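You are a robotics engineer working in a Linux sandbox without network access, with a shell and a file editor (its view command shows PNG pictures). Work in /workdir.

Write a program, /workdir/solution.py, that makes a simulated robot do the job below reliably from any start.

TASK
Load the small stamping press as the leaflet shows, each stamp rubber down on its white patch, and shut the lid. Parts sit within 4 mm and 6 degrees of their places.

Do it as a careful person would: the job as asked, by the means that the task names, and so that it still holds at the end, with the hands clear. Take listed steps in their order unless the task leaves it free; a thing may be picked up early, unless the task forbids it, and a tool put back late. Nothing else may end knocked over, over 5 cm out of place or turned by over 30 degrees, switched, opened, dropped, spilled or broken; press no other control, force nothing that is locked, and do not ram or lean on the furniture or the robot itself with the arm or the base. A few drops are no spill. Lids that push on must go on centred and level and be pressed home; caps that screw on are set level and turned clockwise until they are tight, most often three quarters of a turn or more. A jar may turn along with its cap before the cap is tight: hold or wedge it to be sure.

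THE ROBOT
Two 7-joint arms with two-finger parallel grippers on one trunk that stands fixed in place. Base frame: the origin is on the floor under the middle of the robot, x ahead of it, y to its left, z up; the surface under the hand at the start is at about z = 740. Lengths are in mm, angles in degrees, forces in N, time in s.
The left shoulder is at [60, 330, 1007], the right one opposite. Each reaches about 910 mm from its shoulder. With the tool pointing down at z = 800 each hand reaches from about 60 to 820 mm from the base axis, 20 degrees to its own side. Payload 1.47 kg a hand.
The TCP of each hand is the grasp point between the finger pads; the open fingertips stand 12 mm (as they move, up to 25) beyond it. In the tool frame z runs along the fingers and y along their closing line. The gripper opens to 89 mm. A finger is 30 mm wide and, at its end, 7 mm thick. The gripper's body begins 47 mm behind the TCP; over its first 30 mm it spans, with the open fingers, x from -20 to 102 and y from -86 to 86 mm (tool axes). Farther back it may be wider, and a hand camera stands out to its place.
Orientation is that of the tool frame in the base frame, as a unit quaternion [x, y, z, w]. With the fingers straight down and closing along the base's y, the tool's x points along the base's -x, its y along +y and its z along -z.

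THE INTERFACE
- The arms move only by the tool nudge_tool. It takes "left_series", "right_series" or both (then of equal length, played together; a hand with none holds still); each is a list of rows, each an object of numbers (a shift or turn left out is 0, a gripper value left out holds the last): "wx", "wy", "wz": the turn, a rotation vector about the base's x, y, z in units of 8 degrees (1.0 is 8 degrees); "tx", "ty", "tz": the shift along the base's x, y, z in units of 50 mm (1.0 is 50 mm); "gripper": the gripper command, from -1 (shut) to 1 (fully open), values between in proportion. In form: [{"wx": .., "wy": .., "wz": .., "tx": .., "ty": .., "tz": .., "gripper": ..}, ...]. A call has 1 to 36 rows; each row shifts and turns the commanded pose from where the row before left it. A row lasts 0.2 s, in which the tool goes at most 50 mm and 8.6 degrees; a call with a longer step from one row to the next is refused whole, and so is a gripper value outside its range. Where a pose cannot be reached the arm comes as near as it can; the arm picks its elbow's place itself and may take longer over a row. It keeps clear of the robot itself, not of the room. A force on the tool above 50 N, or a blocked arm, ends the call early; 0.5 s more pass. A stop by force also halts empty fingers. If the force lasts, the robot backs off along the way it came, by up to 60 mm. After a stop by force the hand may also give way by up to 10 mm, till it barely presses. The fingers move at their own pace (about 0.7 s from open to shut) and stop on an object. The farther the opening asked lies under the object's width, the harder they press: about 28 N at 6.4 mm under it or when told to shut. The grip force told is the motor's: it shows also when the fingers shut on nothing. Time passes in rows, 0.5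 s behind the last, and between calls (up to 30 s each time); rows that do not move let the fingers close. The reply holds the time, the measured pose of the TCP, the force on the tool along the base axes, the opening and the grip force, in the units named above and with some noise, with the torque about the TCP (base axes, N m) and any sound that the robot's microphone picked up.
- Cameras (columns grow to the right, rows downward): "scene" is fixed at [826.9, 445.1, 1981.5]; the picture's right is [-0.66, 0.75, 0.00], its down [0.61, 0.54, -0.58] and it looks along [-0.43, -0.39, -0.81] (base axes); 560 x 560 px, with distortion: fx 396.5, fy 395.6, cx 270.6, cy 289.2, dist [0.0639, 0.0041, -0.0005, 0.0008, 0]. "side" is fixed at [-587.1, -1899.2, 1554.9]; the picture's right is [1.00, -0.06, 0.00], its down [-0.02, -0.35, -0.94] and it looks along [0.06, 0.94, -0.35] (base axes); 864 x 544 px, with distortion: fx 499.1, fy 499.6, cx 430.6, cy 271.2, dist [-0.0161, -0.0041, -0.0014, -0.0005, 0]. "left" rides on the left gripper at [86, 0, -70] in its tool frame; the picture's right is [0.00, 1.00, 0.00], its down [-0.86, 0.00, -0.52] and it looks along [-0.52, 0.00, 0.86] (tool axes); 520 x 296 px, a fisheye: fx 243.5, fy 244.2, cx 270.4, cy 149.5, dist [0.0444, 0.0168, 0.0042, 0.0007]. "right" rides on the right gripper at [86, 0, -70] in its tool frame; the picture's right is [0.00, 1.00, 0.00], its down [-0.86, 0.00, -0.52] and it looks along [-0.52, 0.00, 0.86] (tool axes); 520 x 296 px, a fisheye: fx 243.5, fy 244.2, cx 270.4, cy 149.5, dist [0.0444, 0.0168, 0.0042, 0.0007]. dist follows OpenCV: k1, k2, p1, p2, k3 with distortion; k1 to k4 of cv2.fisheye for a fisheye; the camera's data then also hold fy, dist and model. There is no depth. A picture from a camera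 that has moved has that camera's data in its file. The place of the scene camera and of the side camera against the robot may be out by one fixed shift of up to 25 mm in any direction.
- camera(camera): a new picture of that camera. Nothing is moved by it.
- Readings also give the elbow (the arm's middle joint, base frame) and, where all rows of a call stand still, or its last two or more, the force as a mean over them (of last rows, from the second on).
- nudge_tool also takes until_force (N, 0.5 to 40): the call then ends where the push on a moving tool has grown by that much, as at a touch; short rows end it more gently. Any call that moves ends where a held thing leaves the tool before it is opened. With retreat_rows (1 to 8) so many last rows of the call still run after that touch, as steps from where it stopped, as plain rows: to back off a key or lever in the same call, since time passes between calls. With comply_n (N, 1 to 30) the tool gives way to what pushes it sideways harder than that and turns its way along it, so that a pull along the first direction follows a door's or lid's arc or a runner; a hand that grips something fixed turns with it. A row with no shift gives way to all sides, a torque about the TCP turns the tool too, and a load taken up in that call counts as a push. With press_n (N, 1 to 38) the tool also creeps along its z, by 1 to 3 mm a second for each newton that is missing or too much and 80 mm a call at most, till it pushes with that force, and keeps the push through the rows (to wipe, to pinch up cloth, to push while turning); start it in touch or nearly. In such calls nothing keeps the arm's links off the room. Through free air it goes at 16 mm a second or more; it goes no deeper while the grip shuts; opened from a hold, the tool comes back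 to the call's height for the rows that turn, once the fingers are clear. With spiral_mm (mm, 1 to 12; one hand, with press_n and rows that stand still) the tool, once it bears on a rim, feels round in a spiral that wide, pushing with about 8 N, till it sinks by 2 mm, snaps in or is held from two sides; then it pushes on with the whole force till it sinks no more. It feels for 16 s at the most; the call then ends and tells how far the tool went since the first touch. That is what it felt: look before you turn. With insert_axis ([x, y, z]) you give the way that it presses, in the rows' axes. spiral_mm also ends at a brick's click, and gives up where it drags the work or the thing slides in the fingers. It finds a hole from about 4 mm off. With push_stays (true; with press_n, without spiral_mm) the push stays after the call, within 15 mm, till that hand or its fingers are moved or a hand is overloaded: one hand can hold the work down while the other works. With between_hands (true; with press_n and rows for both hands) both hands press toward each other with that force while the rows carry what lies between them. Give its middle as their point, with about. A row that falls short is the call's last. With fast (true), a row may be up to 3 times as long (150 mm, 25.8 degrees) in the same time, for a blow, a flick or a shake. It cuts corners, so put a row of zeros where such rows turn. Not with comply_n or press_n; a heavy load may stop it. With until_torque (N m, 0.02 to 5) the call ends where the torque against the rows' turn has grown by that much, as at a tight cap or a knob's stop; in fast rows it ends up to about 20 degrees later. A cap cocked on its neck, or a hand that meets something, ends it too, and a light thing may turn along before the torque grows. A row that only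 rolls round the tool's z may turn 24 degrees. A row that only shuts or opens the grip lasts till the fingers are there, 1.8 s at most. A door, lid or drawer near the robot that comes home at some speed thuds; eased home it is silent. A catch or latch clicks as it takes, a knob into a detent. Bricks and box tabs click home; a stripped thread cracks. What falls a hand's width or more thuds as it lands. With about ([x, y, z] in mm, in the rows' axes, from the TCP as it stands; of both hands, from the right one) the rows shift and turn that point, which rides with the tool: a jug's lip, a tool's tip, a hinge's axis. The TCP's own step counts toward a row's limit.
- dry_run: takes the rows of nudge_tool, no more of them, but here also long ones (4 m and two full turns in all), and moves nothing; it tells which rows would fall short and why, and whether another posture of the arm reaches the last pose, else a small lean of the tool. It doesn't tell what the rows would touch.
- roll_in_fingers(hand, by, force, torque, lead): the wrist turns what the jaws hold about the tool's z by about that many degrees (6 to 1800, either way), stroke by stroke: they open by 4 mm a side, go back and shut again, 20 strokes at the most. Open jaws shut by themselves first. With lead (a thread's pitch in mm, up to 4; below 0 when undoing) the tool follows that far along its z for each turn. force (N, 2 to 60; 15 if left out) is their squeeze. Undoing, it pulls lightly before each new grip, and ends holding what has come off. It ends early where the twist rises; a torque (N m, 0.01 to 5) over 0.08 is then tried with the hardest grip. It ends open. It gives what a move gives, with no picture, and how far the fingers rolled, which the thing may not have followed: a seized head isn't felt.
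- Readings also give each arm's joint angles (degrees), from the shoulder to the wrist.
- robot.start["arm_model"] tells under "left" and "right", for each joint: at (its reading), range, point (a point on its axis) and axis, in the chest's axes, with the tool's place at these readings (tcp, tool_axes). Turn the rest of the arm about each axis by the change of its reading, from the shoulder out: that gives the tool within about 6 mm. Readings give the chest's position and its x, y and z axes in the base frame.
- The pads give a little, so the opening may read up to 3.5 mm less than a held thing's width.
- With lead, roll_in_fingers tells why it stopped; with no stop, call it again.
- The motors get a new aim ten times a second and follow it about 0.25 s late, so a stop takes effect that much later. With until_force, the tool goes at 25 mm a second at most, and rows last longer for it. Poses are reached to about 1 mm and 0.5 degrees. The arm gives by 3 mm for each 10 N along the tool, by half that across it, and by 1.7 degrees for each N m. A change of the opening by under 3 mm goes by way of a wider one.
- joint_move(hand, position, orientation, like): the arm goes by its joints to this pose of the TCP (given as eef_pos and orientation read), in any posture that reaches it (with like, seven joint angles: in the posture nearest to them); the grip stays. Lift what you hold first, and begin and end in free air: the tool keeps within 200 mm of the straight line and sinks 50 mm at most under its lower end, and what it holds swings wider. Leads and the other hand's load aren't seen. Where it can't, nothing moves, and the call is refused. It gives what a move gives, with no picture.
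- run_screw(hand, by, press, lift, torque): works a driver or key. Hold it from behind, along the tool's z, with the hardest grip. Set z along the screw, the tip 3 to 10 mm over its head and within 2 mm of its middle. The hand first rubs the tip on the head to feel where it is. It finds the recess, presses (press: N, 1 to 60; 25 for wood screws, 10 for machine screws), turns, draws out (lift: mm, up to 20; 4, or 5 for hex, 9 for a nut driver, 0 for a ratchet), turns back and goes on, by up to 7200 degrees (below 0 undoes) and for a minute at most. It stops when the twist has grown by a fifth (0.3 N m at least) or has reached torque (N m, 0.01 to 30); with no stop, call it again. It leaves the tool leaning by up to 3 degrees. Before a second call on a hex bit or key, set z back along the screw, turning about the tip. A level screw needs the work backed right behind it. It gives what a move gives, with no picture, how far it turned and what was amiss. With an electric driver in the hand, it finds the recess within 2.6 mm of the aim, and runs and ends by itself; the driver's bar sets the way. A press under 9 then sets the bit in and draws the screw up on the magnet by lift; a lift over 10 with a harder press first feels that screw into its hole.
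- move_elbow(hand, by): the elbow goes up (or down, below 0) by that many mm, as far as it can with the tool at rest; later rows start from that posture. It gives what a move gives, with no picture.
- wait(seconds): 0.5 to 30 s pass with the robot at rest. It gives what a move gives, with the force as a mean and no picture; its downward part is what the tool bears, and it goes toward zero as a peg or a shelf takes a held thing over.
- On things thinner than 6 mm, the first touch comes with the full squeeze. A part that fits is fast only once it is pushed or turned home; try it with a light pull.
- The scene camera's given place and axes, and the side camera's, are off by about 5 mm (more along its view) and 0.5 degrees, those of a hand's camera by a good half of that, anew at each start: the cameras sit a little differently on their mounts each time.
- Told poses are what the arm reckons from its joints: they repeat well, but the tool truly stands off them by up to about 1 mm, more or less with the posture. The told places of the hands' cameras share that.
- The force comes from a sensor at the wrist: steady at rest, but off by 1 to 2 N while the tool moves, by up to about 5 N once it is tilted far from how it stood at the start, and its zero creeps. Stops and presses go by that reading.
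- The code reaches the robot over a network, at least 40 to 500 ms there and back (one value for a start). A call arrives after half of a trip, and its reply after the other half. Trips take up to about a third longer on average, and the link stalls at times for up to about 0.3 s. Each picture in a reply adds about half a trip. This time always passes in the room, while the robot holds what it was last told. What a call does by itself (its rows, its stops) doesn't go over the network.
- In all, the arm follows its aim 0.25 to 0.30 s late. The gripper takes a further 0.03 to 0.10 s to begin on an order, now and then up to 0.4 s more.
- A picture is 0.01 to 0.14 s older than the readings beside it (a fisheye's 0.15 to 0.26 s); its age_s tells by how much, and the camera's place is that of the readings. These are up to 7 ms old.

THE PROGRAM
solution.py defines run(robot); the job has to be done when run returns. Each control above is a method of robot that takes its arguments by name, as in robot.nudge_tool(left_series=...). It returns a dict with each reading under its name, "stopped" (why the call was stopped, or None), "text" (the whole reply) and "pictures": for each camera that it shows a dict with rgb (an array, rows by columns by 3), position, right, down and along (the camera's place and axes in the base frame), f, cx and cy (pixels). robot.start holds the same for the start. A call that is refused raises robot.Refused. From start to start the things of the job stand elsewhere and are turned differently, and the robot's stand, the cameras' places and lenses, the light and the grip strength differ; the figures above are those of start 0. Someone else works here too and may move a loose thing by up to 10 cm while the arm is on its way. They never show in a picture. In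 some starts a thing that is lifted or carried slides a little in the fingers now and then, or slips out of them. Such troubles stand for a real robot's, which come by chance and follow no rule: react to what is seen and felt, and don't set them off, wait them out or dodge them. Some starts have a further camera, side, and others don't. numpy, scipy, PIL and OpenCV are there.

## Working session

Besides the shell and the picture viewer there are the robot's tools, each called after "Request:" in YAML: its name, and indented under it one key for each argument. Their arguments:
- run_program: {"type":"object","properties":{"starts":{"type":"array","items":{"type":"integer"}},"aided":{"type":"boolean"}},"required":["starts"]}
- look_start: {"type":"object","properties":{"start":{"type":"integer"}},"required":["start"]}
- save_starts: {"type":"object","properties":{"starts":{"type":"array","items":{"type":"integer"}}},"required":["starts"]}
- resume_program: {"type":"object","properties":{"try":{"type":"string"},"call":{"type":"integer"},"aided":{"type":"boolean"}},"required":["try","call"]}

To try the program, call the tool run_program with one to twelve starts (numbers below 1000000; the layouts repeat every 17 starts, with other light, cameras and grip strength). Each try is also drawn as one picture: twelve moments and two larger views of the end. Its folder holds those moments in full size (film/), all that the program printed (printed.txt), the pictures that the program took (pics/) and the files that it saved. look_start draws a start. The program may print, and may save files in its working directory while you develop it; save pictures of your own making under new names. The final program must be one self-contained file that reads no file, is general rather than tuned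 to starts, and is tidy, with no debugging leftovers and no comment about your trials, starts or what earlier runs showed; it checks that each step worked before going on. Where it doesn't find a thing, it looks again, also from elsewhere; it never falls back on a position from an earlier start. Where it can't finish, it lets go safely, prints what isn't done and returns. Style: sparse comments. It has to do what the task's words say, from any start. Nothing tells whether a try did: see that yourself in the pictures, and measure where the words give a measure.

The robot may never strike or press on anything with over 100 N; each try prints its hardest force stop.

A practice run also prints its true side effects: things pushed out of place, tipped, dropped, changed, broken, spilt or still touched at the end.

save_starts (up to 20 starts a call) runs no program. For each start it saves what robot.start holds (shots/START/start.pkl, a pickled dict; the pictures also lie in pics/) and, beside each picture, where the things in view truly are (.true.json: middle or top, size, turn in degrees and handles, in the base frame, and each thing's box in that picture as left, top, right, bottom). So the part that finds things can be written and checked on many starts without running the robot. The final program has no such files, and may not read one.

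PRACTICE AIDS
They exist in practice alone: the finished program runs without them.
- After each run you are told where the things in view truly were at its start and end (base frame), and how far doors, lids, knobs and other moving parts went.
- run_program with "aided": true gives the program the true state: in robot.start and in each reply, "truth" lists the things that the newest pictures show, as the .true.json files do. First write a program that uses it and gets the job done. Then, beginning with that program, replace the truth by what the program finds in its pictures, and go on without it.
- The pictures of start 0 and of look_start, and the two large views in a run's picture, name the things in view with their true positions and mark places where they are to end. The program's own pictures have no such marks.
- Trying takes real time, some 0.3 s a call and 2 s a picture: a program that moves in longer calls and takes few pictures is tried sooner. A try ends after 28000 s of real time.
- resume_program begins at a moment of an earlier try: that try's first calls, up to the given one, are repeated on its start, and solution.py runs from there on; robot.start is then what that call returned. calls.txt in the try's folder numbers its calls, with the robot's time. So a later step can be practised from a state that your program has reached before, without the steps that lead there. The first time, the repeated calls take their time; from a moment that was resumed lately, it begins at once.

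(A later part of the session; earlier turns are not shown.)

Request:
run_program:
  starts: [519,520,521,522,523,524,525,526,527,528,529,530]
  aided: true

```text
start 519: the program ran to its end; ended at 948 s after 578 calls; force stops 0; side effects: none; picture: runs/098_start519/film.png
truly, at the start (base frame, mm): small stamping press middle [555.0, 66.0, 749.0], turned -73.0 degrees; daisy rubber stamp middle [745.0, 412.0, 752.0], turned 90.0 degrees; butterfly rubber stamp middle [745.0, 348.0, 752.0], turned 90.0 degrees; star rubber stamp middle [746.0, 284.0, 752.0], turned 90.0 degrees; leaf rubber stamp middle [678.0, 420.0, 752.0], turned 90.0 degrees; heart rubber stamp middle [677.0, 372.0, 752.0], turned 90.0 degrees; greeting rubber stamp middle [678.0, 298.0, 752.0], turned 90.0 degrees; teal magnet middle [444.0, 241.0, 744.0], turned -154.0 degrees; teal magnet middle [683.0, 504.0, 744.0], turned 54.0 degrees; teal magnet middle [831.0, 427.0, 744.0], turned 144.0 degrees; teal magnet middle [530.0, 455.0, 750.0], turned 128.0 degrees; lilac card panel middle [638.0, -250.0, 803.0], turned -89.0 degrees; magnetic grid sheet middle [639.0, -290.0, 820.0], turned 91.0 degrees; thick foam pad middle [640.0, -330.0, 820.0], turned 92.0 degrees; small press lid middle [611.0, -115.0, 760.0], turned to 178.0 degrees (shut 0.0, open 178.0); sheet holder middle [639.0, -290.0, 756.0], turned -89.0 degrees
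truly, at the end (base frame, mm): small stamping press middle [553.0, 67.0, 749.0], turned -72.0 degrees; daisy rubber stamp middle [745.0, 412.0, 752.0], turned 90.0 degrees; butterfly rubber stamp middle [745.0, 348.0, 752.0], turned 90.0 degrees; star rubber stamp middle [746.0, 284.0, 752.0], turned 90.0 degrees; leaf rubber stamp middle [678.0, 420.0, 752.0], turned 90.0 degrees; heart rubber stamp middle [677.0, 372.0, 752.0], turned 90.0 degrees; greeting rubber stamp middle [678.0, 298.0, 752.0], turned 90.0 degrees; teal magnet middle [606.0, 132.0, 753.0], turned -73.0 degrees; teal magnet middle [623.0, 79.0, 753.0], turned 107.0 degrees; teal magnet middle [592.0, 34.0, 753.0], turned 17.0 degrees; teal magnet middle [507.0, 7.0, 753.0], turned -162.0 degrees; lilac card panel middle [530.0, 82.0, 750.0], turned -72.0 degrees; magnetic grid sheet middle [553.0, 70.0, 749.0], turned -72.0 degrees; thick foam pad middle [552.0, 70.0, 746.0], turned -72.0 degrees; small press lid middle [611.0, -114.0, 760.0], turned to 178.0 degrees (shut 0.0, open 178.0); stamp board middle [660.0, 350.0, 744.0], turned -90.0 degrees
truly, parts that move: small press lid turns from 0 (shut) to 178 (open) degrees: 178 at the start, 178 to 178 on the way, 178 at the end; brown carton back bottom flap turns from 90 (shut) to 0 (open) degrees: 0 at the start, 0 to 0 on the way, 0 at the end; brown carton left bottom flap turns from 90 (shut) to 0 (open) degrees: 0 at the start, 0 to 0 on the way, 0 at the end
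magnets done, drops 7
fo0.3 gr1.1 li0.6 te1.6 te2.4 te1.7 te2.4 st306.4/y-17 bu317.3/y-2 da347.6/y-17 gr311.2/y-17 le354.7/y-37 he336.2/y-17 lid[178.0] inj2 inj5

start 520: the program ran to its end; ended at 1202 s after 646 calls; force stops 0; side effects: none; picture: runs/098_start520/film.png
truly, at the start (base frame, mm): small stamping press middle [406.0, 0.0, 749.0], turned 79.0 degrees; daisy rubber stamp middle [695.0, 412.0, 752.0], turned 90.0 degrees; butterfly rubber stamp middle [695.0, 348.0, 752.0], turned 90.0 degrees; star rubber stamp middle [696.0, 284.0, 752.0], turned 90.0 degrees; leaf rubber stamp middle [628.0, 420.0, 752.0], turned 90.0 degrees; heart rubber stamp middle [627.0, 372.0, 752.0], turned 90.0 degrees; greeting rubber stamp middle [628.0, 298.0, 752.0], turned 90.0 degrees; teal magnet middle [446.0, 206.0, 744.0], turned -30.0 degrees; teal magnet middle [755.0, 360.0, 744.0], turned -135.0 degrees; teal magnet middle [460.0, 282.0, 744.0], turned -84.0 degrees; teal magnet middle [384.0, 310.0, 744.0], turned 97.0 degrees; lilac card panel middle [579.0, -231.0, 803.0], turned -114.0 degrees; magnetic grid sheet middle [562.0, -268.0, 820.0], turned -114.0 degrees; thick foam pad middle [546.0, -304.0, 820.0], turned 66.0 degrees; sheet holder middle [562.0, -268.0, 756.0], turned -114.0 degrees; stamp board middle [610.0, 350.0, 744.0], turned -90.0 degrees
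truly, at the end (base frame, mm): small stamping press middle [406.0, 0.0, 749.0], turned 80.0 degrees; daisy rubber stamp middle [695.0, 412.0, 752.0], turned 90.0 degrees; butterfly rubber stamp middle [695.0, 348.0, 752.0], turned 90.0 degrees; star rubber stamp middle [696.0, 284.0, 752.0], turned 90.0 degrees; leaf rubber stamp middle [628.0, 420.0, 752.0], turned 90.0 degrees; heart rubber stamp middle [627.0, 372.0, 752.0], turned 90.0 degrees; greeting rubber stamp middle [628.0, 298.0, 752.0], turned 90.0 degrees; teal magnet middle [475.0, 31.0, 753.0], turned -10.0 degrees; teal magnet middle [329.0, -35.0, 753.0], turned -100.0 degrees; teal magnet middle [387.0, 46.0, 753.0], turned -10.0 degrees; teal magnet middle [339.0, 19.0, 753.0], turned 80.0 degrees; lilac card panel middle [420.0, -24.0, 750.0], turned 80.0 degrees; magnetic grid sheet middle [405.0, -4.0, 749.0], turned 80.0 degrees; thick foam pad middle [405.0, -2.0, 746.0], turned 80.0 degrees; small press lid middle [440.0, 187.0, 760.0], turned to 178.0 degrees (shut 0.0, open 178.0); sheet holder middle [562.0, -269.0, 756.0], turned -115.0 degrees
truly, parts that move: small press lid turns from 0 (shut) to 178 (open) degrees: 178 at the start, 45.5 to 178 on the way, 178 at the end
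magnets done, drops 6
fo1.5 gr0.7 li0.3 te0.9 te0.5 te0.8 te1.0 st390.5/y-170 bu465.5/y-155 da552.8/y-170 gr362.6/y-170 le520.9/y170 he443.2/y-170 lid[178.0] 443miss inj2 inj5

start 521: the program ran to its end; ended at 828 s after 431 calls; force stops 0; side effects: none; picture: runs/098_start521/film.png
truly, at the start (base frame, mm): small stamping press middle [587.0, -175.0, 749.0], turned 165.0 degrees; daisy rubber stamp middle [695.0, 312.0, 752.0], turned 90.0 degrees; butterfly rubber stamp middle [695.0, 248.0, 752.0], turned 90.0 degrees; star rubber stamp middle [696.0, 184.0, 752.0], turned 90.0 degrees; leaf rubber stamp middle [628.0, 320.0, 752.0], turned 90.0 degrees; heart rubber stamp middle [627.0, 272.0, 752.0], turned 90.0 degrees; greeting rubber stamp middle [628.0, 198.0, 752.0], turned 90.0 degrees; teal magnet middle [493.0, 320.0, 752.0], turned 131.0 degrees; teal magnet middle [452.0, 63.0, 744.0], turned 148.0 degrees; teal magnet middle [643.0, 127.0, 748.0], turned 57.0 degrees; teal magnet middle [766.0, 303.0, 744.0], turned -90.0 degrees; lilac card panel middle [616.0, -370.0, 803.0], turned -98.0 degrees; magnetic grid sheet middle [610.0, -410.0, 820.0], turned -98.0 degrees; thick foam pad middle [605.0, -449.0, 820.0], turned 82.0 degrees; stamp board middle [610.0, 250.0, 744.0], turned -90.0 degrees; small press lid middle [404.0, -126.0, 760.0], turned to 178.0 degrees (shut 0.0, open 178.0)
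truly, at the end (base frame, mm): small stamping press middle [587.0, -175.0, 749.0], turned 165.0 degrees; daisy rubber stamp middle [695.0, 312.0, 752.0], turned 90.0 degrees; butterfly rubber stamp middle [695.0, 248.0, 752.0], turned 90.0 degrees; star rubber stamp middle [696.0, 184.0, 752.0], turned 90.0 degrees; leaf rubber stamp middle [628.0, 320.0, 752.0], turned 90.0 degrees; heart rubber stamp middle [627.0, 272.0, 752.0], turned 90.0 degrees; greeting rubber stamp middle [628.0, 198.0, 752.0], turned 90.0 degrees; teal magnet middle [561.0, -240.0, 753.0], turned 165.0 degrees; teal magnet middle [563.0, -103.0, 754.0], turned 75.0 degrees; teal magnet middle [614.0, -255.0, 753.0], turned -15.0 degrees; teal magnet middle [539.0, -189.0, 753.0], turned -105.0 degrees; lilac card panel middle [612.0, -163.0, 750.0], turned 165.0 degrees; magnetic grid sheet middle [591.0, -176.0, 749.0], turned 165.0 degrees; thick foam pad middle [591.0, -176.0, 746.0], turned 165.0 degrees; small press lid middle [404.0, -126.0, 760.0], turned to 178.0 degrees (shut 0.0, open 178.0); press leaflet middle [855.0, -13.0, 873.0], turned -91.0 degrees
truly, parts that move: small press lid turns from 0 (shut) to 178 (open) degrees: 178 at the start, 178 to 178 on the way, 178 at the end
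magnets done, drops 5
fo0.6 gr0.6 li0.5 te1.5 te1.0 te1.7 te0.8/t6 st362.9/y105 bu473.9/y120 da526.8/y105 gr304.3/y105 le276.8/y-96/t0 he419.8/y105 lid[178.0] inj1 inj5

start 522: the program ran to its end; ended at 867 s after 519 calls; force stops 0; side effects: none; picture: runs/098_start522/film.png
truly, at the start (base frame, mm): small stamping press middle [604.0, -25.0, 749.0], turned 148.0 degrees; daisy rubber stamp middle [745.0, 362.0, 752.0], turned 90.0 degrees; butterfly rubber stamp middle [745.0, 298.0, 752.0], turned 90.0 degrees; star rubber stamp middle [746.0, 234.0, 752.0], turned 90.0 degrees; leaf rubber stamp middle [678.0, 370.0, 752.0], turned 90.0 degrees; heart rubber stamp middle [677.0, 322.0, 752.0], turned 90.0 degrees; greeting rubber stamp middle [678.0, 248.0, 752.0], turned 90.0 degrees; teal magnet middle [685.0, 167.0, 744.0], turned -113.0 degrees; teal magnet middle [825.0, 398.0, 744.0], turned 10.0 degrees; teal magnet middle [524.0, 368.0, 749.0], turned -140.0 degrees; teal magnet middle [395.0, 282.0, 744.0], turned -170.0 degrees; lilac card panel middle [666.0, -291.0, 803.0], turned -81.0 degrees; magnetic grid sheet middle [672.0, -330.0, 820.0], turned -81.0 degrees; thick foam pad middle [679.0, -370.0, 820.0], turned 99.0 degrees; small press lid middle [443.0, 76.0, 760.0], turned to 178.0 degrees (shut 0.0, open 178.0)
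truly, at the end (base frame, mm): small stamping press middle [603.0, -24.0, 749.0], turned 148.0 degrees; daisy rubber stamp middle [745.0, 362.0, 752.0], turned 90.0 degrees; butterfly rubber stamp middle [745.0, 298.0, 752.0], turned 90.0 degrees; star rubber stamp middle [746.0, 234.0, 752.0], turned 90.0 degrees; leaf rubber stamp middle [678.0, 370.0, 752.0], turned 90.0 degrees; heart rubber stamp middle [677.0, 322.0, 752.0], turned 90.0 degrees; greeting rubber stamp middle [678.0, 248.0, 752.0], turned 90.0 degrees; teal magnet middle [607.0, -109.0, 753.0], turned -31.0 degrees; teal magnet middle [553.0, -24.0, 753.0], turned 58.0 degrees; teal magnet middle [599.0, 52.0, 753.0], turned -121.0 degrees; teal magnet middle [559.0, -79.0, 753.0], turned 149.0 degrees; lilac card panel middle [630.0, -20.0, 750.0], turned 148.0 degrees; magnetic grid sheet middle [606.0, -27.0, 749.0], turned 148.0 degrees; thick foam pad middle [606.0, -27.0, 746.0], turned 148.0 degrees; small press lid middle [442.0, 76.0, 760.0], turned to 178.0 degrees (shut 0.0, open 178.0); sheet holder middle [672.0, -330.0, 756.0], turned -81.0 degrees
truly, parts that move: small press lid turns from 0 (shut) to 178 (open) degrees: 178 at the start, 178 to 178 on the way, 178 at the end
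magnets done, drops 6
fo1.2 gr1.2 li0.8 te1.9 te2.1 te1.9 te1.1 st282.0/y121 bu388.2/y136 da445.0/y121 gr217.4/y121 le394.2/y101 he330.2/y121 lid[178.0] inj2 inj5

start 523: the program ran to its end; ended at 976 s after 536 calls; force stops 0; side effects: none; picture: runs/098_start523/film.png
truly, at the start (base frame, mm): small stamping press middle [589.0, -37.0, 749.0], turned 122.0 degrees; daisy rubber stamp middle [695.0, 362.0, 752.0], turned 90.0 degrees; butterfly rubber stamp middle [695.0, 298.0, 752.0], turned 90.0 degrees; star rubber stamp middle [696.0, 234.0, 752.0], turned 90.0 degrees; leaf rubber stamp middle [628.0, 370.0, 752.0], turned 90.0 degrees; heart rubber stamp middle [627.0, 322.0, 752.0], turned 90.0 degrees; greeting rubber stamp middle [628.0, 248.0, 752.0], turned 90.0 degrees; teal magnet middle [706.0, 423.0, 746.0], turned -171.0 degrees; teal magnet middle [385.0, 242.0, 744.0], turned -19.0 degrees; teal magnet middle [475.0, 304.0, 744.0], turned -86.0 degrees; teal magnet middle [606.0, 445.0, 744.0], turned 50.0 degrees; lilac card panel middle [646.0, -293.0, 803.0], turned -102.0 degrees; magnetic grid sheet middle [637.0, -332.0, 820.0], turned -102.0 degrees; thick foam pad middle [629.0, -372.0, 820.0], turned 78.0 degrees; small press lid middle [488.0, 124.0, 760.0], turned to 178.0 degrees (shut 0.0, open 178.0); stamp board middle [610.0, 300.0, 744.0], turned -90.0 degrees
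truly, at the end (base frame, mm): small stamping press middle [589.0, -37.0, 749.0], turned 122.0 degrees; daisy rubber stamp middle [695.0, 362.0, 752.0], turned 90.0 degrees; butterfly rubber stamp middle [695.0, 298.0, 752.0], turned 90.0 degrees; star rubber stamp middle [696.0, 234.0, 752.0], turned 90.0 degrees; leaf rubber stamp middle [628.0, 370.0, 752.0], turned 90.0 degrees; heart rubber stamp middle [627.0, 322.0, 752.0], turned 90.0 degrees; greeting rubber stamp middle [628.0, 248.0, 752.0], turned 90.0 degrees; teal magnet middle [618.0, 32.0, 753.0], turned -148.0 degrees; teal magnet middle [525.0, -67.0, 753.0], turned -58.0 degrees; teal magnet middle [544.0, -15.0, 753.0], turned -148.0 degrees; teal magnet middle [556.0, -113.0, 754.0], turned 122.0 degrees; lilac card panel middle [615.0, -45.0, 750.0], turned 122.0 degrees; magnetic grid sheet middle [591.0, -40.0, 749.0], turned 122.0 degrees; thick foam pad middle [592.0, -40.0, 746.0], turned 122.0 degrees; small press lid middle [488.0, 124.0, 760.0], turned to 178.0 degrees (shut 0.0, open 178.0); sheet holder middle [637.0, -333.0, 756.0], turned -102.0 degrees
truly, parts that move: small press lid turns from 0 (shut) to 178 (open) degrees: 178 at the start, 178 to 178 on the way, 178 at the end
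magnets done, drops 4
fo1.1 gr0.1 li0.9 te1.2/t6 te1.6 te1.2 te2.4 st275.3/y148 bu375.9/y163 da460.5/y148 gr263.3/y148 le437.5/y128 he359.8/y148 lid[178.0] 112miss 424slid inj1 654miss 676miss 816lost 820miss

start 524: the program ran to its end; ended at 1061 s after 683 calls; force stops 0; side effects: none; picture: runs/098_start524/film.png
truly, at the start (base frame, mm): small stamping press middle [517.0, -57.0, 749.0], turned 106.0 degrees; daisy rubber stamp middle [695.0, 362.0, 752.0], turned 90.0 degrees; butterfly rubber stamp middle [695.0, 298.0, 752.0], turned 90.0 degrees; star rubber stamp middle [696.0, 234.0, 752.0], turned 90.0 degrees; leaf rubber stamp middle [628.0, 370.0, 752.0], turned 90.0 degrees; heart rubber stamp middle [627.0, 322.0, 752.0], turned 90.0 degrees; greeting rubber stamp middle [628.0, 248.0, 752.0], turned 90.0 degrees; teal magnet middle [432.0, 222.0, 744.0], turned 162.0 degrees; teal magnet middle [757.0, 316.0, 744.0], turned -126.0 degrees; teal magnet middle [552.0, 287.0, 752.0], turned -168.0 degrees; teal magnet middle [489.0, 284.0, 752.0], turned 50.0 degrees; lilac card panel middle [579.0, -277.0, 803.0], turned -90.0 degrees; magnetic grid sheet middle [578.0, -317.0, 820.0], turned -90.0 degrees; thick foam pad middle [578.0, -357.0, 820.0], turned 90.0 degrees; stamp board middle [610.0, 300.0, 744.0], turned -90.0 degrees; sheet holder middle [578.0, -317.0, 756.0], turned -90.0 degrees
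truly, at the end (base frame, mm): small stamping press middle [515.0, -57.0, 749.0], turned 106.0 degrees; daisy rubber stamp middle [695.0, 362.0, 752.0], turned 90.0 degrees; butterfly rubber stamp middle [695.0, 298.0, 752.0], turned 90.0 degrees; star rubber stamp middle [696.0, 234.0, 752.0], turned 90.0 degrees; leaf rubber stamp middle [628.0, 370.0, 752.0], turned 90.0 degrees; heart rubber stamp middle [627.0, 322.0, 752.0], turned 90.0 degrees; greeting rubber stamp middle [628.0, 248.0, 752.0], turned 90.0 degrees; teal magnet middle [432.0, 222.0, 744.0], turned 162.0 degrees; teal magnet middle [460.0, -121.0, 753.0], turned -74.0 degrees; teal magnet middle [552.0, 287.0, 752.0], turned -168.0 degrees; teal magnet middle [489.0, 284.0, 752.0], turned 50.0 degrees; lilac card panel middle [539.0, -73.0, 750.0], turned 106.0 degrees; magnetic grid sheet middle [516.0, -60.0, 749.0], turned 106.0 degrees; thick foam pad middle [516.0, -61.0, 746.0], turned 106.0 degrees; sheet holder middle [578.0, -317.0, 756.0], turned -90.0 degrees; small press lid middle [463.0, 125.0, 760.0], turned to 178.0 degrees (shut 0.0, open 178.0)
truly, parts that move: small press lid turns from 0 (shut) to 178 (open) degrees: 178 at the start, 178 to 178 on the way, 178 at the end
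TROUBLE a magnet cannot be brought to its place
fo0.6 gr0.4 li0.8 te2.2 te53.6 te97.9/y90 te159.8/y90 st326.7/y164 bu419.0/y179 da505.0/y164 gr304.2/y164 le476.4/y144 he397.7/y164 lid[178.0] 416miss inj1 630lost 636miss inj5

start 525: the program ran to its end; ended at 1085 s after 691 calls; force stops 0; side effects: none; picture: runs/098_start525/film.png
truly, at the start (base frame, mm): small stamping press middle [562.0, -157.0, 749.0], turned 82.0 degrees; daisy rubber stamp middle [695.0, 262.0, 752.0], turned 90.0 degrees; butterfly rubber stamp middle [695.0, 198.0, 752.0], turned 90.0 degrees; star rubber stamp middle [696.0, 134.0, 752.0], turned 90.0 degrees; leaf rubber stamp middle [628.0, 270.0, 752.0], turned 90.0 degrees; heart rubber stamp middle [627.0, 222.0, 752.0], turned 90.0 degrees; greeting rubber stamp middle [628.0, 148.0, 752.0], turned 90.0 degrees; teal magnet middle [801.0, 213.0, 744.0], turned -4.0 degrees; teal magnet middle [538.0, 250.0, 752.0], turned -36.0 degrees; teal magnet middle [698.0, 320.0, 749.0], turned -60.0 degrees; teal magnet middle [467.0, 241.0, 746.0], turned -100.0 degrees; lilac card panel middle [596.0, -393.0, 803.0], turned -81.0 degrees; magnetic grid sheet middle [602.0, -433.0, 820.0], turned -81.0 degrees; thick foam pad middle [608.0, -472.0, 820.0], turned 99.0 degrees; small press lid middle [589.0, 31.0, 760.0], turned to 178.0 degrees (shut 0.0, open 178.0); stamp board middle [610.0, 200.0, 744.0], turned -90.0 degrees
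truly, at the end (base frame, mm): small stamping press middle [562.0, -156.0, 749.0], turned 82.0 degrees; daisy rubber stamp middle [695.0, 262.0, 752.0], turned 90.0 degrees; butterfly rubber stamp middle [695.0, 198.0, 752.0], turned 90.0 degrees; star rubber stamp middle [696.0, 134.0, 752.0], turned 90.0 degrees; leaf rubber stamp middle [628.0, 270.0, 752.0], turned 90.0 degrees; heart rubber stamp middle [627.0, 222.0, 752.0], turned 90.0 degrees; greeting rubber stamp middle [628.0, 148.0, 752.0], turned 90.0 degrees; teal magnet middle [543.0, -110.0, 753.0], turned -8.0 degrees; teal magnet middle [494.0, -141.0, 753.0], turned -98.0 degrees; teal magnet middle [486.0, -192.0, 753.0], turned -98.0 degrees; teal magnet middle [629.0, -122.0, 753.0], turned 172.0 degrees; lilac card panel middle [576.0, -180.0, 750.0], turned 82.0 degrees; magnetic grid sheet middle [561.0, -159.0, 749.0], turned 82.0 degrees; thick foam pad middle [560.0, -160.0, 746.0], turned 82.0 degrees; small press lid middle [588.0, 31.0, 760.0], turned to 178.0 degrees (shut 0.0, open 178.0); sheet holder middle [602.0, -433.0, 756.0], turned -81.0 degrees
truly, parts that move: small press lid turns from 0 (shut) to 178 (open) degrees: 178 at the start, 178 to 178 on the way, 178 at the end
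magnets done, drops 8
fo1.6 gr0.7 li0.9 te1.9 te2.1 te2.3 te2.0 st306.5/y-172 bu380.5/y-157 da485.7/y-172 gr333.8/y-172 le488.5/y168 he406.4/y-172 lid[178.0] inj2 inj5

start 526: the program ran to its end; ended at 1161 s after 680 calls; force stops 0; side effects: none; picture: runs/098_start526/film.png
truly, at the start (base frame, mm): small stamping press middle [448.0, -65.0, 749.0], turned 74.0 degrees; daisy rubber stamp middle [695.0, 312.0, 752.0], turned 90.0 degrees; butterfly rubber stamp middle [695.0, 248.0, 752.0], turned 90.0 degrees; star rubber stamp middle [696.0, 184.0, 752.0], turned 90.0 degrees; leaf rubber stamp middle [628.0, 320.0, 752.0], turned 90.0 degrees; heart rubber stamp middle [627.0, 272.0, 752.0], turned 90.0 degrees; greeting rubber stamp middle [628.0, 198.0, 752.0], turned 90.0 degrees; teal magnet middle [594.0, 246.0, 752.0], turned -94.0 degrees; teal magnet middle [645.0, -36.0, 744.0], turned -112.0 degrees; teal magnet middle [539.0, 395.0, 744.0], turned -12.0 degrees; teal magnet middle [637.0, 137.0, 749.0], turned -156.0 degrees; lilac card panel middle [620.0, -346.0, 803.0], turned -95.0 degrees; magnetic grid sheet middle [617.0, -386.0, 820.0], turned -95.0 degrees; thick foam pad middle [613.0, -426.0, 820.0], turned 85.0 degrees; small press lid middle [499.0, 117.0, 760.0], turned to 178.0 degrees (shut 0.0, open 178.0); teal napkin middle [616.0, 512.0, 762.0], its own corners [[526.0, 576.0, 783.0], [540.0, 447.0, 744.0], [699.0, 454.0, 744.0], [674.0, 573.0, 744.0]], 29% lying open
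truly, at the end (base frame, mm): small stamping press middle [447.0, -65.0, 749.0], turned 75.0 degrees; daisy rubber stamp middle [695.0, 312.0, 752.0], turned 90.0 degrees; butterfly rubber stamp middle [695.0, 248.0, 752.0], turned 90.0 degrees; star rubber stamp middle [696.0, 184.0, 752.0], turned 90.0 degrees; leaf rubber stamp middle [628.0, 320.0, 752.0], turned 90.0 degrees; heart rubber stamp middle [627.0, 272.0, 752.0], turned 90.0 degrees; greeting rubber stamp middle [665.0, 21.0, 744.0], turned 90.0 degrees; teal magnet middle [367.0, -91.0, 753.0], turned -105.0 degrees; teal magnet middle [431.0, -16.0, 753.0], turned 165.0 degrees; teal magnet middle [382.0, -39.0, 754.0], turned 75.0 degrees; teal magnet middle [519.0, -41.0, 753.0], turned 165.0 degrees; lilac card panel middle [458.0, -90.0, 750.0], turned 75.0 degrees; magnetic grid sheet middle [446.0, -68.0, 749.0], turned 75.0 degrees; thick foam pad middle [446.0, -67.0, 746.0], turned 75.0 degrees; small press lid middle [498.0, 118.0, 760.0], turned to 178.0 degrees (shut 0.0, open 178.0); cut-out holder middle [520.0, -55.0, 529.0], turned -90.0 degrees
truly, parts that move: small press lid turns from 0 (shut) to 178 (open) degrees: 178 at the start, 45.1 to 178 on the way, 178 at the end
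magnets done, drops 6
fo1.4 gr0.4 li0.9 te2.4 te1.2/t5 te2.1 te0.5 st337.3/y-165 bu408.7/y-150 da500.1/y-165 gr194.5/y-165 le477.2/y175 he397.9/y-165 lid[178.0] inj2 inj5

start 527: the program ran to its end; ended at 844 s after 572 calls; force stops 0; side effects: none; picture: runs/098_start527/film.png
truly, at the start (base frame, mm): small stamping press middle [484.0, 15.0, 749.0], turned 122.0 degrees; daisy rubber stamp middle [695.0, 362.0, 752.0], turned 90.0 degrees; butterfly rubber stamp middle [695.0, 298.0, 752.0], turned 90.0 degrees; star rubber stamp middle [696.0, 234.0, 752.0], turned 90.0 degrees; leaf rubber stamp middle [628.0, 370.0, 752.0], turned 90.0 degrees; heart rubber stamp middle [627.0, 322.0, 752.0], turned 90.0 degrees; greeting rubber stamp middle [628.0, 248.0, 752.0], turned 90.0 degrees; teal magnet middle [599.0, 461.0, 744.0], turned -16.0 degrees; teal magnet middle [710.0, 146.0, 744.0], turned -157.0 degrees; teal magnet middle [531.0, 410.0, 751.0], turned 55.0 degrees; teal magnet middle [775.0, 287.0, 744.0], turned -21.0 degrees; lilac card panel middle [619.0, -277.0, 803.0], turned -98.0 degrees; magnetic grid sheet middle [613.0, -316.0, 820.0], turned -98.0 degrees; thick foam pad middle [608.0, -356.0, 820.0], turned 82.0 degrees; small press lid middle [384.0, 176.0, 760.0], turned to 178.0 degrees (shut 0.0, open 178.0); sheet holder middle [613.0, -316.0, 756.0], turned -98.0 degrees
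truly, at the end (base frame, mm): small stamping press middle [484.0, 15.0, 749.0], turned 122.0 degrees; daisy rubber stamp middle [695.0, 362.0, 752.0], turned 90.0 degrees; butterfly rubber stamp middle [695.0, 298.0, 752.0], turned 90.0 degrees; star rubber stamp middle [696.0, 234.0, 752.0], turned 90.0 degrees; leaf rubber stamp middle [628.0, 370.0, 752.0], turned 90.0 degrees; heart rubber stamp middle [627.0, 322.0, 752.0], turned 90.0 degrees; greeting rubber stamp middle [628.0, 248.0, 752.0], turned 90.0 degrees; teal magnet middle [439.0, 37.0, 753.0], turned 32.0 degrees; teal magnet middle [448.0, -60.0, 753.0], turned -58.0 degrees; teal magnet middle [515.0, 85.0, 753.0], turned 32.0 degrees; teal magnet middle [420.0, -16.0, 753.0], turned -58.0 degrees; lilac card panel middle [510.0, 6.0, 750.0], turned 122.0 degrees; magnetic grid sheet middle [486.0, 13.0, 749.0], turned 122.0 degrees; thick foam pad middle [486.0, 13.0, 746.0], turned 122.0 degrees; small press lid middle [384.0, 176.0, 760.0], turned to 178.0 degrees (shut 0.0, open 178.0); stamp board middle [610.0, 300.0, 744.0], turned -90.0 degrees
truly, parts that move: small press lid turns from 0 (shut) to 178 (open) degrees: 178 at the start, 178 to 178 on the way, 178 at the end
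magnets done, drops 6
fo1.0 gr1.0 li0.8 te3.5 te1.7 te1.3 te1.4 st290.1/y148 bu385.5/y163 da448.2/y148 gr219.9/y148 le394.3/y128 he324.2/y148 lid[178.0] inj3 inj5

start 528: the program ran to its end; ended at 960 s after 600 calls; force stops 0; side effects: none; picture: runs/098_start528/film.png
truly, at the start (base frame, mm): small stamping press middle [651.0, 10.0, 749.0], turned 151.0 degrees; daisy rubber stamp middle [745.0, 362.0, 752.0], turned 90.0 degrees; butterfly rubber stamp middle [745.0, 298.0, 752.0], turned 90.0 degrees; star rubber stamp middle [746.0, 234.0, 752.0], turned 90.0 degrees; leaf rubber stamp middle [678.0, 370.0, 752.0], turned 90.0 degrees; heart rubber stamp middle [677.0, 322.0, 752.0], turned 90.0 degrees; greeting rubber stamp middle [678.0, 248.0, 752.0], turned 90.0 degrees; teal magnet middle [695.0, 438.0, 744.0], turned -176.0 degrees; teal magnet middle [804.0, 289.0, 744.0], turned 93.0 degrees; teal magnet middle [511.0, 318.0, 744.0], turned 170.0 degrees; teal magnet middle [562.0, 440.0, 744.0], turned -29.0 degrees; lilac card panel middle [636.0, -300.0, 803.0], turned -86.0 degrees; magnetic grid sheet middle [639.0, -340.0, 820.0], turned -86.0 degrees; thick foam pad middle [642.0, -380.0, 820.0], turned 94.0 degrees; small press lid middle [486.0, 103.0, 760.0], turned to 178.0 degrees (shut 0.0, open 178.0); sheet holder middle [639.0, -340.0, 756.0], turned -86.0 degrees
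truly, at the end (base frame, mm): small stamping press middle [651.0, 10.0, 749.0], turned 151.0 degrees; daisy rubber stamp middle [745.0, 362.0, 752.0], turned 90.0 degrees; butterfly rubber stamp middle [745.0, 298.0, 752.0], turned 90.0 degrees; star rubber stamp middle [746.0, 234.0, 752.0], turned 90.0 degrees; leaf rubber stamp middle [678.0, 370.0, 752.0], turned 90.0 degrees; heart rubber stamp middle [677.0, 322.0, 752.0], turned 90.0 degrees; greeting rubber stamp middle [678.0, 248.0, 752.0], turned 90.0 degrees; teal magnet middle [600.0, 7.0, 753.0], turned -119.0 degrees; teal magnet middle [659.0, -74.0, 753.0], turned 151.0 degrees; teal magnet middle [645.0, 86.0, 753.0], turned 61.0 degrees; teal magnet middle [610.0, -49.0, 753.0], turned -29.0 degrees; lilac card panel middle [679.0, 15.0, 750.0], turned 151.0 degrees; magnetic grid sheet middle [655.0, 8.0, 749.0], turned 151.0 degrees; thick foam pad middle [655.0, 7.0, 746.0], turned 151.0 degrees; small press lid middle [486.0, 103.0, 760.0], turned to 178.0 degrees (shut 0.0, open 178.0); press leaflet middle [905.0, 15.0, 873.0], turned -90.0 degrees
truly, parts that move: small press lid turns from 0 (shut) to 178 (open) degrees: 178 at the start, 178 to 178 on the way, 178 at the end
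magnets done, drops 6
fo1.6 gr1.0 li0.4 te0.8 te2.7 te1.6 te1.1 st229.7/y119 bu338.3/y134 da400.4/y119 gr183.1/y119 le222.3/y-81/t0 he293.3/y119 lid[178.0] inj2 668miss inj5

start 529: the program ran to its end; ended at 1083 s after 690 calls; force stops 0; side effects: none; picture: runs/098_start529/film.png
truly, at the start (base frame, mm): small stamping press middle [616.0, -42.0, 749.0], turned 89.0 degrees; daisy rubber stamp middle [695.0, 362.0, 752.0], turned 90.0 degrees; butterfly rubber stamp middle [695.0, 298.0, 752.0], turned 90.0 degrees; star rubber stamp middle [697.0, 234.0, 752.0], turned 90.0 degrees; leaf rubber stamp middle [628.0, 370.0, 752.0], turned 90.0 degrees; heart rubber stamp middle [628.0, 322.0, 752.0], turned 90.0 degrees; greeting rubber stamp middle [628.0, 248.0, 752.0], turned 90.0 degrees; teal magnet middle [712.0, 426.0, 744.0], turned -147.0 degrees; teal magnet middle [765.0, 394.0, 744.0], turned 95.0 degrees; teal magnet middle [779.0, 452.0, 744.0], turned -35.0 degrees; teal magnet middle [459.0, 56.0, 744.0], turned 54.0 degrees; lilac card panel middle [601.0, -279.0, 803.0], turned -108.0 degrees; magnetic grid sheet middle [589.0, -317.0, 820.0], turned -108.0 degrees; thick foam pad middle [577.0, -355.0, 820.0], turned 72.0 degrees; stamp board middle [610.0, 300.0, 744.0], turned -90.0 degrees; small press lid middle [619.0, 148.0, 760.0], turned to 178.0 degrees (shut 0.0, open 178.0)
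truly, at the end (base frame, mm): small stamping press middle [620.0, -37.0, 749.0], turned 89.0 degrees; daisy rubber stamp middle [695.0, 362.0, 752.0], turned 90.0 degrees; butterfly rubber stamp middle [695.0, 298.0, 752.0], turned 90.0 degrees; star rubber stamp middle [697.0, 234.0, 752.0], turned 90.0 degrees; leaf rubber stamp middle [628.0, 370.0, 752.0], turned 90.0 degrees; heart rubber stamp middle [628.0, 322.0, 752.0], turned 90.0 degrees; greeting rubber stamp middle [628.0, 248.0, 752.0], turned 90.0 degrees; teal magnet middle [548.0, -83.0, 753.0], turned -92.0 degrees; teal magnet middle [549.0, -29.0, 753.0], turned 88.0 degrees; teal magnet middle [682.0, 4.0, 753.0], turned -2.0 degrees; teal magnet middle [593.0, 6.0, 753.0], turned -2.0 degrees; lilac card panel middle [638.0, -59.0, 750.0], turned 89.0 degrees; magnetic grid sheet middle [621.0, -40.0, 749.0], turned 89.0 degrees; thick foam pad middle [621.0, -41.0, 746.0], turned 89.0 degrees; small press lid middle [624.0, 152.0, 760.0], turned to 178.0 degrees (shut 0.0, open 178.0); press leaflet middle [850.0, 46.0, 873.0], turned -90.0 degrees
truly, parts that move: small press lid turns from 0 (shut) to 178 (open) degrees: 178 at the start, 178 to 178 on the way, 178 at the end; brown carton back bottom flap turns from 90 (shut) to 0 (open) degrees: 0 at the start, 0 to 0 on the way, 0 at the end
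magnets done, drops 8
fo1.2 gr1.2 li0.7 te1.7 te2.8 te1.5 te2.8 st269.3/y-178 bu344.7/y-163 da452.9/y-178 gr314.1/y-178 le270.3/y-18/t0 he383.3/y-178 lid[178.0] 418miss inj1 519lost 526miss inj5

start 530: the program ran to its end; ended at 787 s after 522 calls; force stops 0; side effects: none; picture: runs/098_start530/film.png
truly, at the start (base frame, mm): small stamping press middle [501.0, -25.0, 749.0], turned 129.0 degrees; daisy rubber stamp middle [695.0, 362.0, 752.0], turned 90.0 degrees; butterfly rubber stamp middle [695.0, 298.0, 752.0], turned 90.0 degrees; star rubber stamp middle [696.0, 234.0, 752.0], turned 90.0 degrees; leaf rubber stamp middle [628.0, 370.0, 752.0], turned 90.0 degrees; heart rubber stamp middle [627.0, 322.0, 752.0], turned 90.0 degrees; greeting rubber stamp middle [628.0, 248.0, 752.0], turned 90.0 degrees; teal magnet middle [472.0, 434.0, 744.0], turned 150.0 degrees; teal magnet middle [580.0, 421.0, 744.0], turned -23.0 degrees; teal magnet middle [698.0, 107.0, 744.0], turned -117.0 degrees; teal magnet middle [438.0, 375.0, 744.0], turned -105.0 degrees; lilac card panel middle [581.0, -286.0, 803.0], turned -93.0 degrees; magnetic grid sheet middle [579.0, -326.0, 820.0], turned -93.0 degrees; thick foam pad middle [577.0, -366.0, 820.0], turned 87.0 degrees; small press lid middle [382.0, 122.0, 760.0], turned to 178.0 degrees (shut 0.0, open 178.0); stamp board middle [610.0, 300.0, 744.0], turned -90.0 degrees
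truly, at the end (base frame, mm): small stamping press middle [501.0, -25.0, 749.0], turned 129.0 degrees; daisy rubber stamp middle [695.0, 362.0, 752.0], turned 90.0 degrees; butterfly rubber stamp middle [695.0, 298.0, 752.0], turned 90.0 degrees; star rubber stamp middle [696.0, 234.0, 752.0], turned 90.0 degrees; leaf rubber stamp middle [628.0, 370.0, 752.0], turned 90.0 degrees; heart rubber stamp middle [627.0, 322.0, 752.0], turned 90.0 degrees; greeting rubber stamp middle [628.0, 248.0, 752.0], turned 90.0 degrees; teal magnet middle [477.0, -106.0, 753.0], turned 130.0 degrees; teal magnet middle [454.0, -9.0, 753.0], turned 39.0 degrees; teal magnet middle [523.0, 48.0, 753.0], turned -141.0 degrees; teal magnet middle [442.0, -64.0, 753.0], turned -51.0 degrees; lilac card panel middle [528.0, -30.0, 750.0], turned 129.0 degrees; magnetic grid sheet middle [503.0, -28.0, 749.0], turned 129.0 degrees; thick foam pad middle [503.0, -28.0, 746.0], turned 129.0 degrees; small press lid middle [382.0, 122.0, 760.0], turned to 178.0 degrees (shut 0.0, open 178.0); sheet holder middle [579.0, -326.0, 756.0], turned -93.0 degrees
truly, parts that move: small press lid turns from 0 (shut) to 178 (open) degrees: 178 at the start, 178 to 178 on the way, 178 at the end
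magnets done, drops 6
fo0.3 gr0.3 li0.7 te0.8 te1.6 te0.8 te1.5 st309.5/y141 bu409.6/y156 da473.9/y141 gr246.4/y141 le422.8/y121 he353.3/y141 lid[178.0] inj2 572miss inj5
```

```bash
cd /workdir && cat runs/098_start524/trace.txt | head -150; ls runs/098_start524
```

```text
77 tray [620.7 559.4 765. ] -179.8 0.89 
101 pinch None  r o4.1
106 out  r o4.1 |thick  hand[ 0.7 -0.5 73.5] y-80 t90
112 track False 0.96 1.4 -0.04  r o4.1
112 hover  r o4.1 |thick  hand[ 1.3  0.6 73.6] y83 t51
126 side 13.6  r o4.1 |thick  [ -9.8  -6.6 817. ] y-7 t50
129 pushed -0.10  r o4.1
129 pushed -0.10  r o4.1
129 pushed -0.10  r o4.1
131 floor -0.83  r o4.1 |thick  [ -8.9   0.4 802. ] y0 t50
148 ladder 16.9  r o49.6 |thick  [ -2.5   0.7 766. ] y0 t16
152 ladder  r o49.6 |thick  [  0.6   0.8 746. ] y0 t0
161 track False 0.96 1.3 0.07  r o88.8
171 feel [0. 0.] -0.54  r o0.0
191 pinch None  r o1.5 |magnet hand[-0.5  0.3 71.8] y90 t89
195 out  r o1.5 |magnet hand[-0.2 -0.5 71.4] y-88 t89
202 track False 0.98 1.4 -0.14  r o1.5
202 hover  r o1.5 |magnet hand[ 0.6  0.7 71.8] y83 t51
213 side 12.8  r o1.5 |magnet [ -6.9  -7.4 817. ] y-8 t51
216 pushed -0.74  r o1.5
216 pushed -0.74  r o1.5
216 pushed -0.74  r o1.5
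218 floor 0.73  r o1.5 |magnet [ -7.9   0.1 805. ] y0 t50
234 ladder 19.2  r o50.3 |magnet [ -2.5   0.7 764. ] y0 t12
238 ladder  r o50.3 |magnet [ -0.3   1.1 749. ] y0 t0
247 track False 0.93 1.3 0.18  r o88.8
257 feel [0. 0.] -1.0  r o0.0
283 pinch None  r o1.1
286 out  r o1.1 |lilac  hand[ 0.3 -0.4 52.1] y87 t89
292 track False 1.0 0.29 -0.09  r o1.1
292 hover  r o1.1 |lilac  hand[ 2.2  0.5 52.7] y83 t51
307 side 14.3  r o1.1 |lilac  [-15.5 -22.6 804. ] y-7 t51
309 pushed 0.50  r o1.1
309 pushed 0.50  r o1.1
309 pushed 0.50  r o1.1
311 floor 2.2  r o1.1 |lilac  [-17. -17. 793.] y1 t50
328 ladder 21.7  r o49.6 |lilac  [-18.6 -15.5 758. ] y0 t8
332 ladder  r o49.6 |lilac  [-17.7 -15.8 750. ] y0 t0
341 track False 0.93 0.35 0.15  r o88.8
341 see card [ 0.3  2.5 -0. ] 0.08 1.00  r o88.8
341 card [-17.7 -15.5  -0. ] 0.08  r o88.8
356 slide [-1.  -8.6 -0. ] [-3.  -0.3  5.6]  r o50.0 |lilac  [-17.3 -18.  750. ] y0 t0 |magnet [ -0.6   0.1 749. ] y0 t0
361 track False 0.93 0.09 -0.03  r o88.8
361 see card [ 0.2  0.5 -0. ] 0.15 1.00  r o88.8
361 card [-17.8 -17.5  -0. ] 0.15  r o88.8
361 known [('magne', 0.97, 754.0, 312.0), ('magne', 0.95, 552.0, 288.0), ('e sta', 0.93, 696.0, 235.0), ('e but', 0.95, 696.0, 300.0), ('e gre', 0.82, 628.0, 249.0), ('e gre', 0.6, 577.0, 95.0), ('e hea', 0.93, 628.0, 324.0), ('magne', 0.96, 488.0, 283.0), ('e dai', 0.93, 697.0, 362.0), ('e lea', 0.87, 628.0, 369.0)]  l o88.8
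398 inspect a magnet [757.1 315.7 743.6] -126 [-0. -0.  1.] 1.0  l o88.8
408 refit a magnet 1.0 0.72 -0.51  l o20.4
415 down 7.0 12 21 0.00  l o20.4
416 miss the fingers got no hold of a magnet 
425 inspect a magnet [757.4 315.6 743.6] -126 [-0. -0.  1.] 1.0  l o20.4
435 refit a magnet 1.0 1.2 -0.23  l o16.3
445 down 0.25 12 17 2.5  l o16.3
448 held  l o11.8 |teal m hand[13.1  0.1 25. ] y0 t0
465 put [-0.1  0.1 -0.1] [ 0.2 -0.2  0.6]  l o11.8 |teal m hand[12.9 -0.2 25.4] y-0 t0
465 release 0  l o11.8
477 inspect a magnet [295.3  75.1 743.2] -126 [0.1 0.  1. ] 0.95  l o16.6
481 refit a magnet 0.91 0.28 0.19  l o20.7
488 down 0.69 12 21 0.00  l o20.7
490 held  l o11.8
496 track False 0.99 0.30 -0.03  l o11.8
496 hover True  l o11.8 |teal m hand[ 0.1  0.2 24.2] y0 t0
INJECT 1 [-5.6 -0.   0. ]
505 put [0.7 0.6 6.4] [-0.1  0.2  0.2]  l o11.8 |teal m hand[ 0.2  0.5 25.1] y-0 t0
505 release 0  l o11.8
510 track False 1.00 0.19 0.01  l o17.0
510 refit a magnet 0.89 1.3 0.33  l o17.0
510 sits a magnet 4.8 0.39 -0.00 0.60  |teal m [-50.   67.4 754. ] y-179 t5
519 track False 0.96 0.09 -0.05  l o17.0
519 inspect a magnet [ 466.6 -127.5  754.8] -73 [-0.  0.  1.] 1.0  l o17.0
519 sits a magnet 5.8 0.44 1.5 0.33 
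525 track False 0.97 0.45 0.03  l o17.0
525 inspect a magnet [ 466.6 -127.4  754.2] -73 [-0.  0.  1.] 1.0  l o17.0
529 track False 1.0 0.48 0.01  l o21.1
529 refit a magnet 1.0 0.06 -0.14  l o21.1
536 down 0.09 12 21.0 0.00  l o21.1
539 held  l o12.6 |teal m hand[-1.8 -1.  24.6] y0 t5
553 put [-0.4 -0.2  0.5] [-0.2  0.1  0.4]  l o11.8 |teal m hand[-1.2  0.  23.9] y-1 t5
553 release 0  l o11.8
560 track False 0.96 0.33 0.01  l o88.8
560 see card [ 0.2  0.4 -0. ] 0.05 0.99  l o88.8
560 card [-17.8 -17.6  -0. ] 0.05  r o88.8 |teal m [-53.8 170.4 744. ] y-180 t0
570 inspect a magnet [ 370.1 -159.8  744.3] -73 [-0.  0.  1.] 1.0  r o88.8
578 refit a magnet 0.89 3.5 -0.04  r o21.1
585 down -0.31 12 21 0.00  r o21.1
587 held  r o11.8
592 track False 0.99 1.9 0.16  r o11.8
592 hover True  r o11.8 |teal m hand[ 1.5 -0.2 24.7] y0 t0
596 put [-0.1 -0.2  6.1] [-0.4  0.1 -0.4]  r o11.8 |teal m hand[ 2.   0.2 23.8] y0 t1
596 release 0  r o11.8
601 track False 0.99 0.46 0.07  r o16.6
601 refit a magnet 1.0 3.3 0.19  r o16.6
601 sits a magnet 4.7 0.14 -0.00 -2.8  |teal m [-41.6  71.2 753. ] y-179 t0
606 track False 1.00 0.66 -0.05  r o16.6
606 inspect a magnet [ 460.3 -120.4  752.7] -73 [ 0. -0.  1.] 1.0  r o16.6
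606 sits a magnet 4.1 0.16 -0.55 -2.6 
612 track False 0.99 0.19 -0.03  r o16.6
612 inspect a magnet [ 460.3 -120.5  752.3] -73 [ 0. -0.  1.] 1.0  r o16.6
617 track False 1.00 0.71 -0.07  r o21.1
617 refit a magnet 1.0 1.3 0.28  r o21.1
627 down 1.9 12 21.0 0.00  r o20.7
629 held  r o11.8 |teal m hand[-1.7  0.2 25.6] y0 t0
630 lost stopped in row 3 (right hand): the force on the to  r o11.8 |small  [  3.5  -0.  749. ] y0 t0 |teal m [-43.5  71.7 754. ] y-179 t0 |lilac  [-17.4 -14.8 750. ] y0 t0 |magnet [ -0.9  -0.8 749. ] y0 t0
636 miss a magnet slipped from the fingers 
640 track False 0.87 2.0 0.41  r o20.0
640 inspect a magnet [ 459.6 -120.1  752.3] -73 [ 0. -0.  1.] 1.0  r o20.0
645 track False 0.92 0.69 -0.04  r o21.1
645 refit a magnet 1.0 0.93 -0.02  r o21.1
652 down 2.2 12 21.0 0.00  r o21.1
654 held  r o11.8 |teal m hand[-1.   0.4 25.9] y-0 t0 |lilac  hand[24.2 88.1 28.7] y-0 t0
668 put [-0.4 -0.1  1. ] [-0.2  0.   0. ]  r o11.8 |teal m hand[-2.  -0.  25.4] y-1 t0 |lilac  hand[ 20.  186.3  18.4] y-1 t0
668 release 0  r o11.8
676 track False 0.97 3.7 -0.54  r o88.8
676 see card [ 1.6  2.6 -0. ] 0.30 1.00  r o88.8
676 card [-16.4 -15.4  -0. ] 0.30  r o88.8
690 slide [-4.8 -8.  -0. ] [-2.8  0.4  4.5]  r o50.3 |lilac  [-17.3 -18.  750. ] y0 t0
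695 track False 0.92 0.28 -0.00  r o88.8
695 see card [ 0.6  0.7 -0. ] 0.25 1.00  r o88.8
695 card [-17.4 -17.3  -0. ] 0.25  r o88.8 |lilac  [-18.2 -17.7 750. ] y0 t0
702 inspect a magnet [ 366.  -146.8  743.5] -73 [-0.  0.  1.] 1.0  r o88.8
710 refit a magnet 0.82 2.6 -0.55  r o20.4
720 down 0.47 12 21 0.00  r o20.4
722 held  r o11.8 |teal m hand[ 1.6  0.5 24.5] y-1 t0
727 track False 0.99 1.8 0.06  r o11.8
727 hover True  r o11.8 |teal m hand[ 1.4  0.1 24.9] y-1 t0
735 put [-0.4  0.6  6.3] [-0.1  0.  -0.3]  r o11.8 |teal m hand[ 1.7  0.2 24. ] y-1 t0
735 release 0  r o11.8
740 track False 1.00 0.96 0.11  r o17.0
740 refit a magnet 1.0 2.1 -0.15  r o17.0
740 sits a magnet 4.9 0.38 -0.00 -2.4 
746 track False 1.0 0.09 -0.06  r o17.0
746 inspect a magnet [ 459.7 -119.6  752.4] -74 [ 0. -0.  1.] 1.0  r o17.0
746 sits a magnet 4.3 0.52 -0.88 -2.3 
751 track False 1.00 0.16 -0.03  r o16.6
751 inspect a magnet [ 459.5 -119.5  752.7] -74 [ 0. -0.  1.] 1.0  r o16.6
756 track False 0.98 0.87 0.06  r o20.7
756 refit a magnet 1.0 1.1 0.31  r o20.7
765 down 1.7 12 21.0 0.00  r o20.7
768 held  r o11.8 |small  [  3.5   0.  749. ] y0 t0 |teal m hand[-1.3 -0.3 25.6] y-1 t0 |magnet hand[39.8 72.3 29.1] y-1 t0
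781 put [-0.3  1.   1.1] [-0.3  0.1 -0.1]  r o11.8 |teal m hand[-1.   0.1 25.5] y-0 t0
781 release 0  r o11.8
790 track False 0.93 1.4 -0.21  r o88.8
790 see card [ 0.6  0.9 -0. ] 0.26 1.00  r o88.8
790 card [-17.4 -17.1  -0. ] 0.26  r o88.8
797 inspect a magnet [ 366.  -145.9  744.1] -74 [-0. -0.  1.] 1.0  r o88.8
805 refit a magnet 1.0 2.2 -0.18  r o20.7
814 down -0.27 12 21 0.00  r o20.7
816 held  r o11.8 |teal m hand[ 1.2  0.6 24.5] y-0 t0
820 track False 1.00 1.6 0.06  r o11.8
820 hover True  r o11.8
calls.txt
film
film.png
log.pkl
pics
printed.txt
solution.py
trace.txt
```

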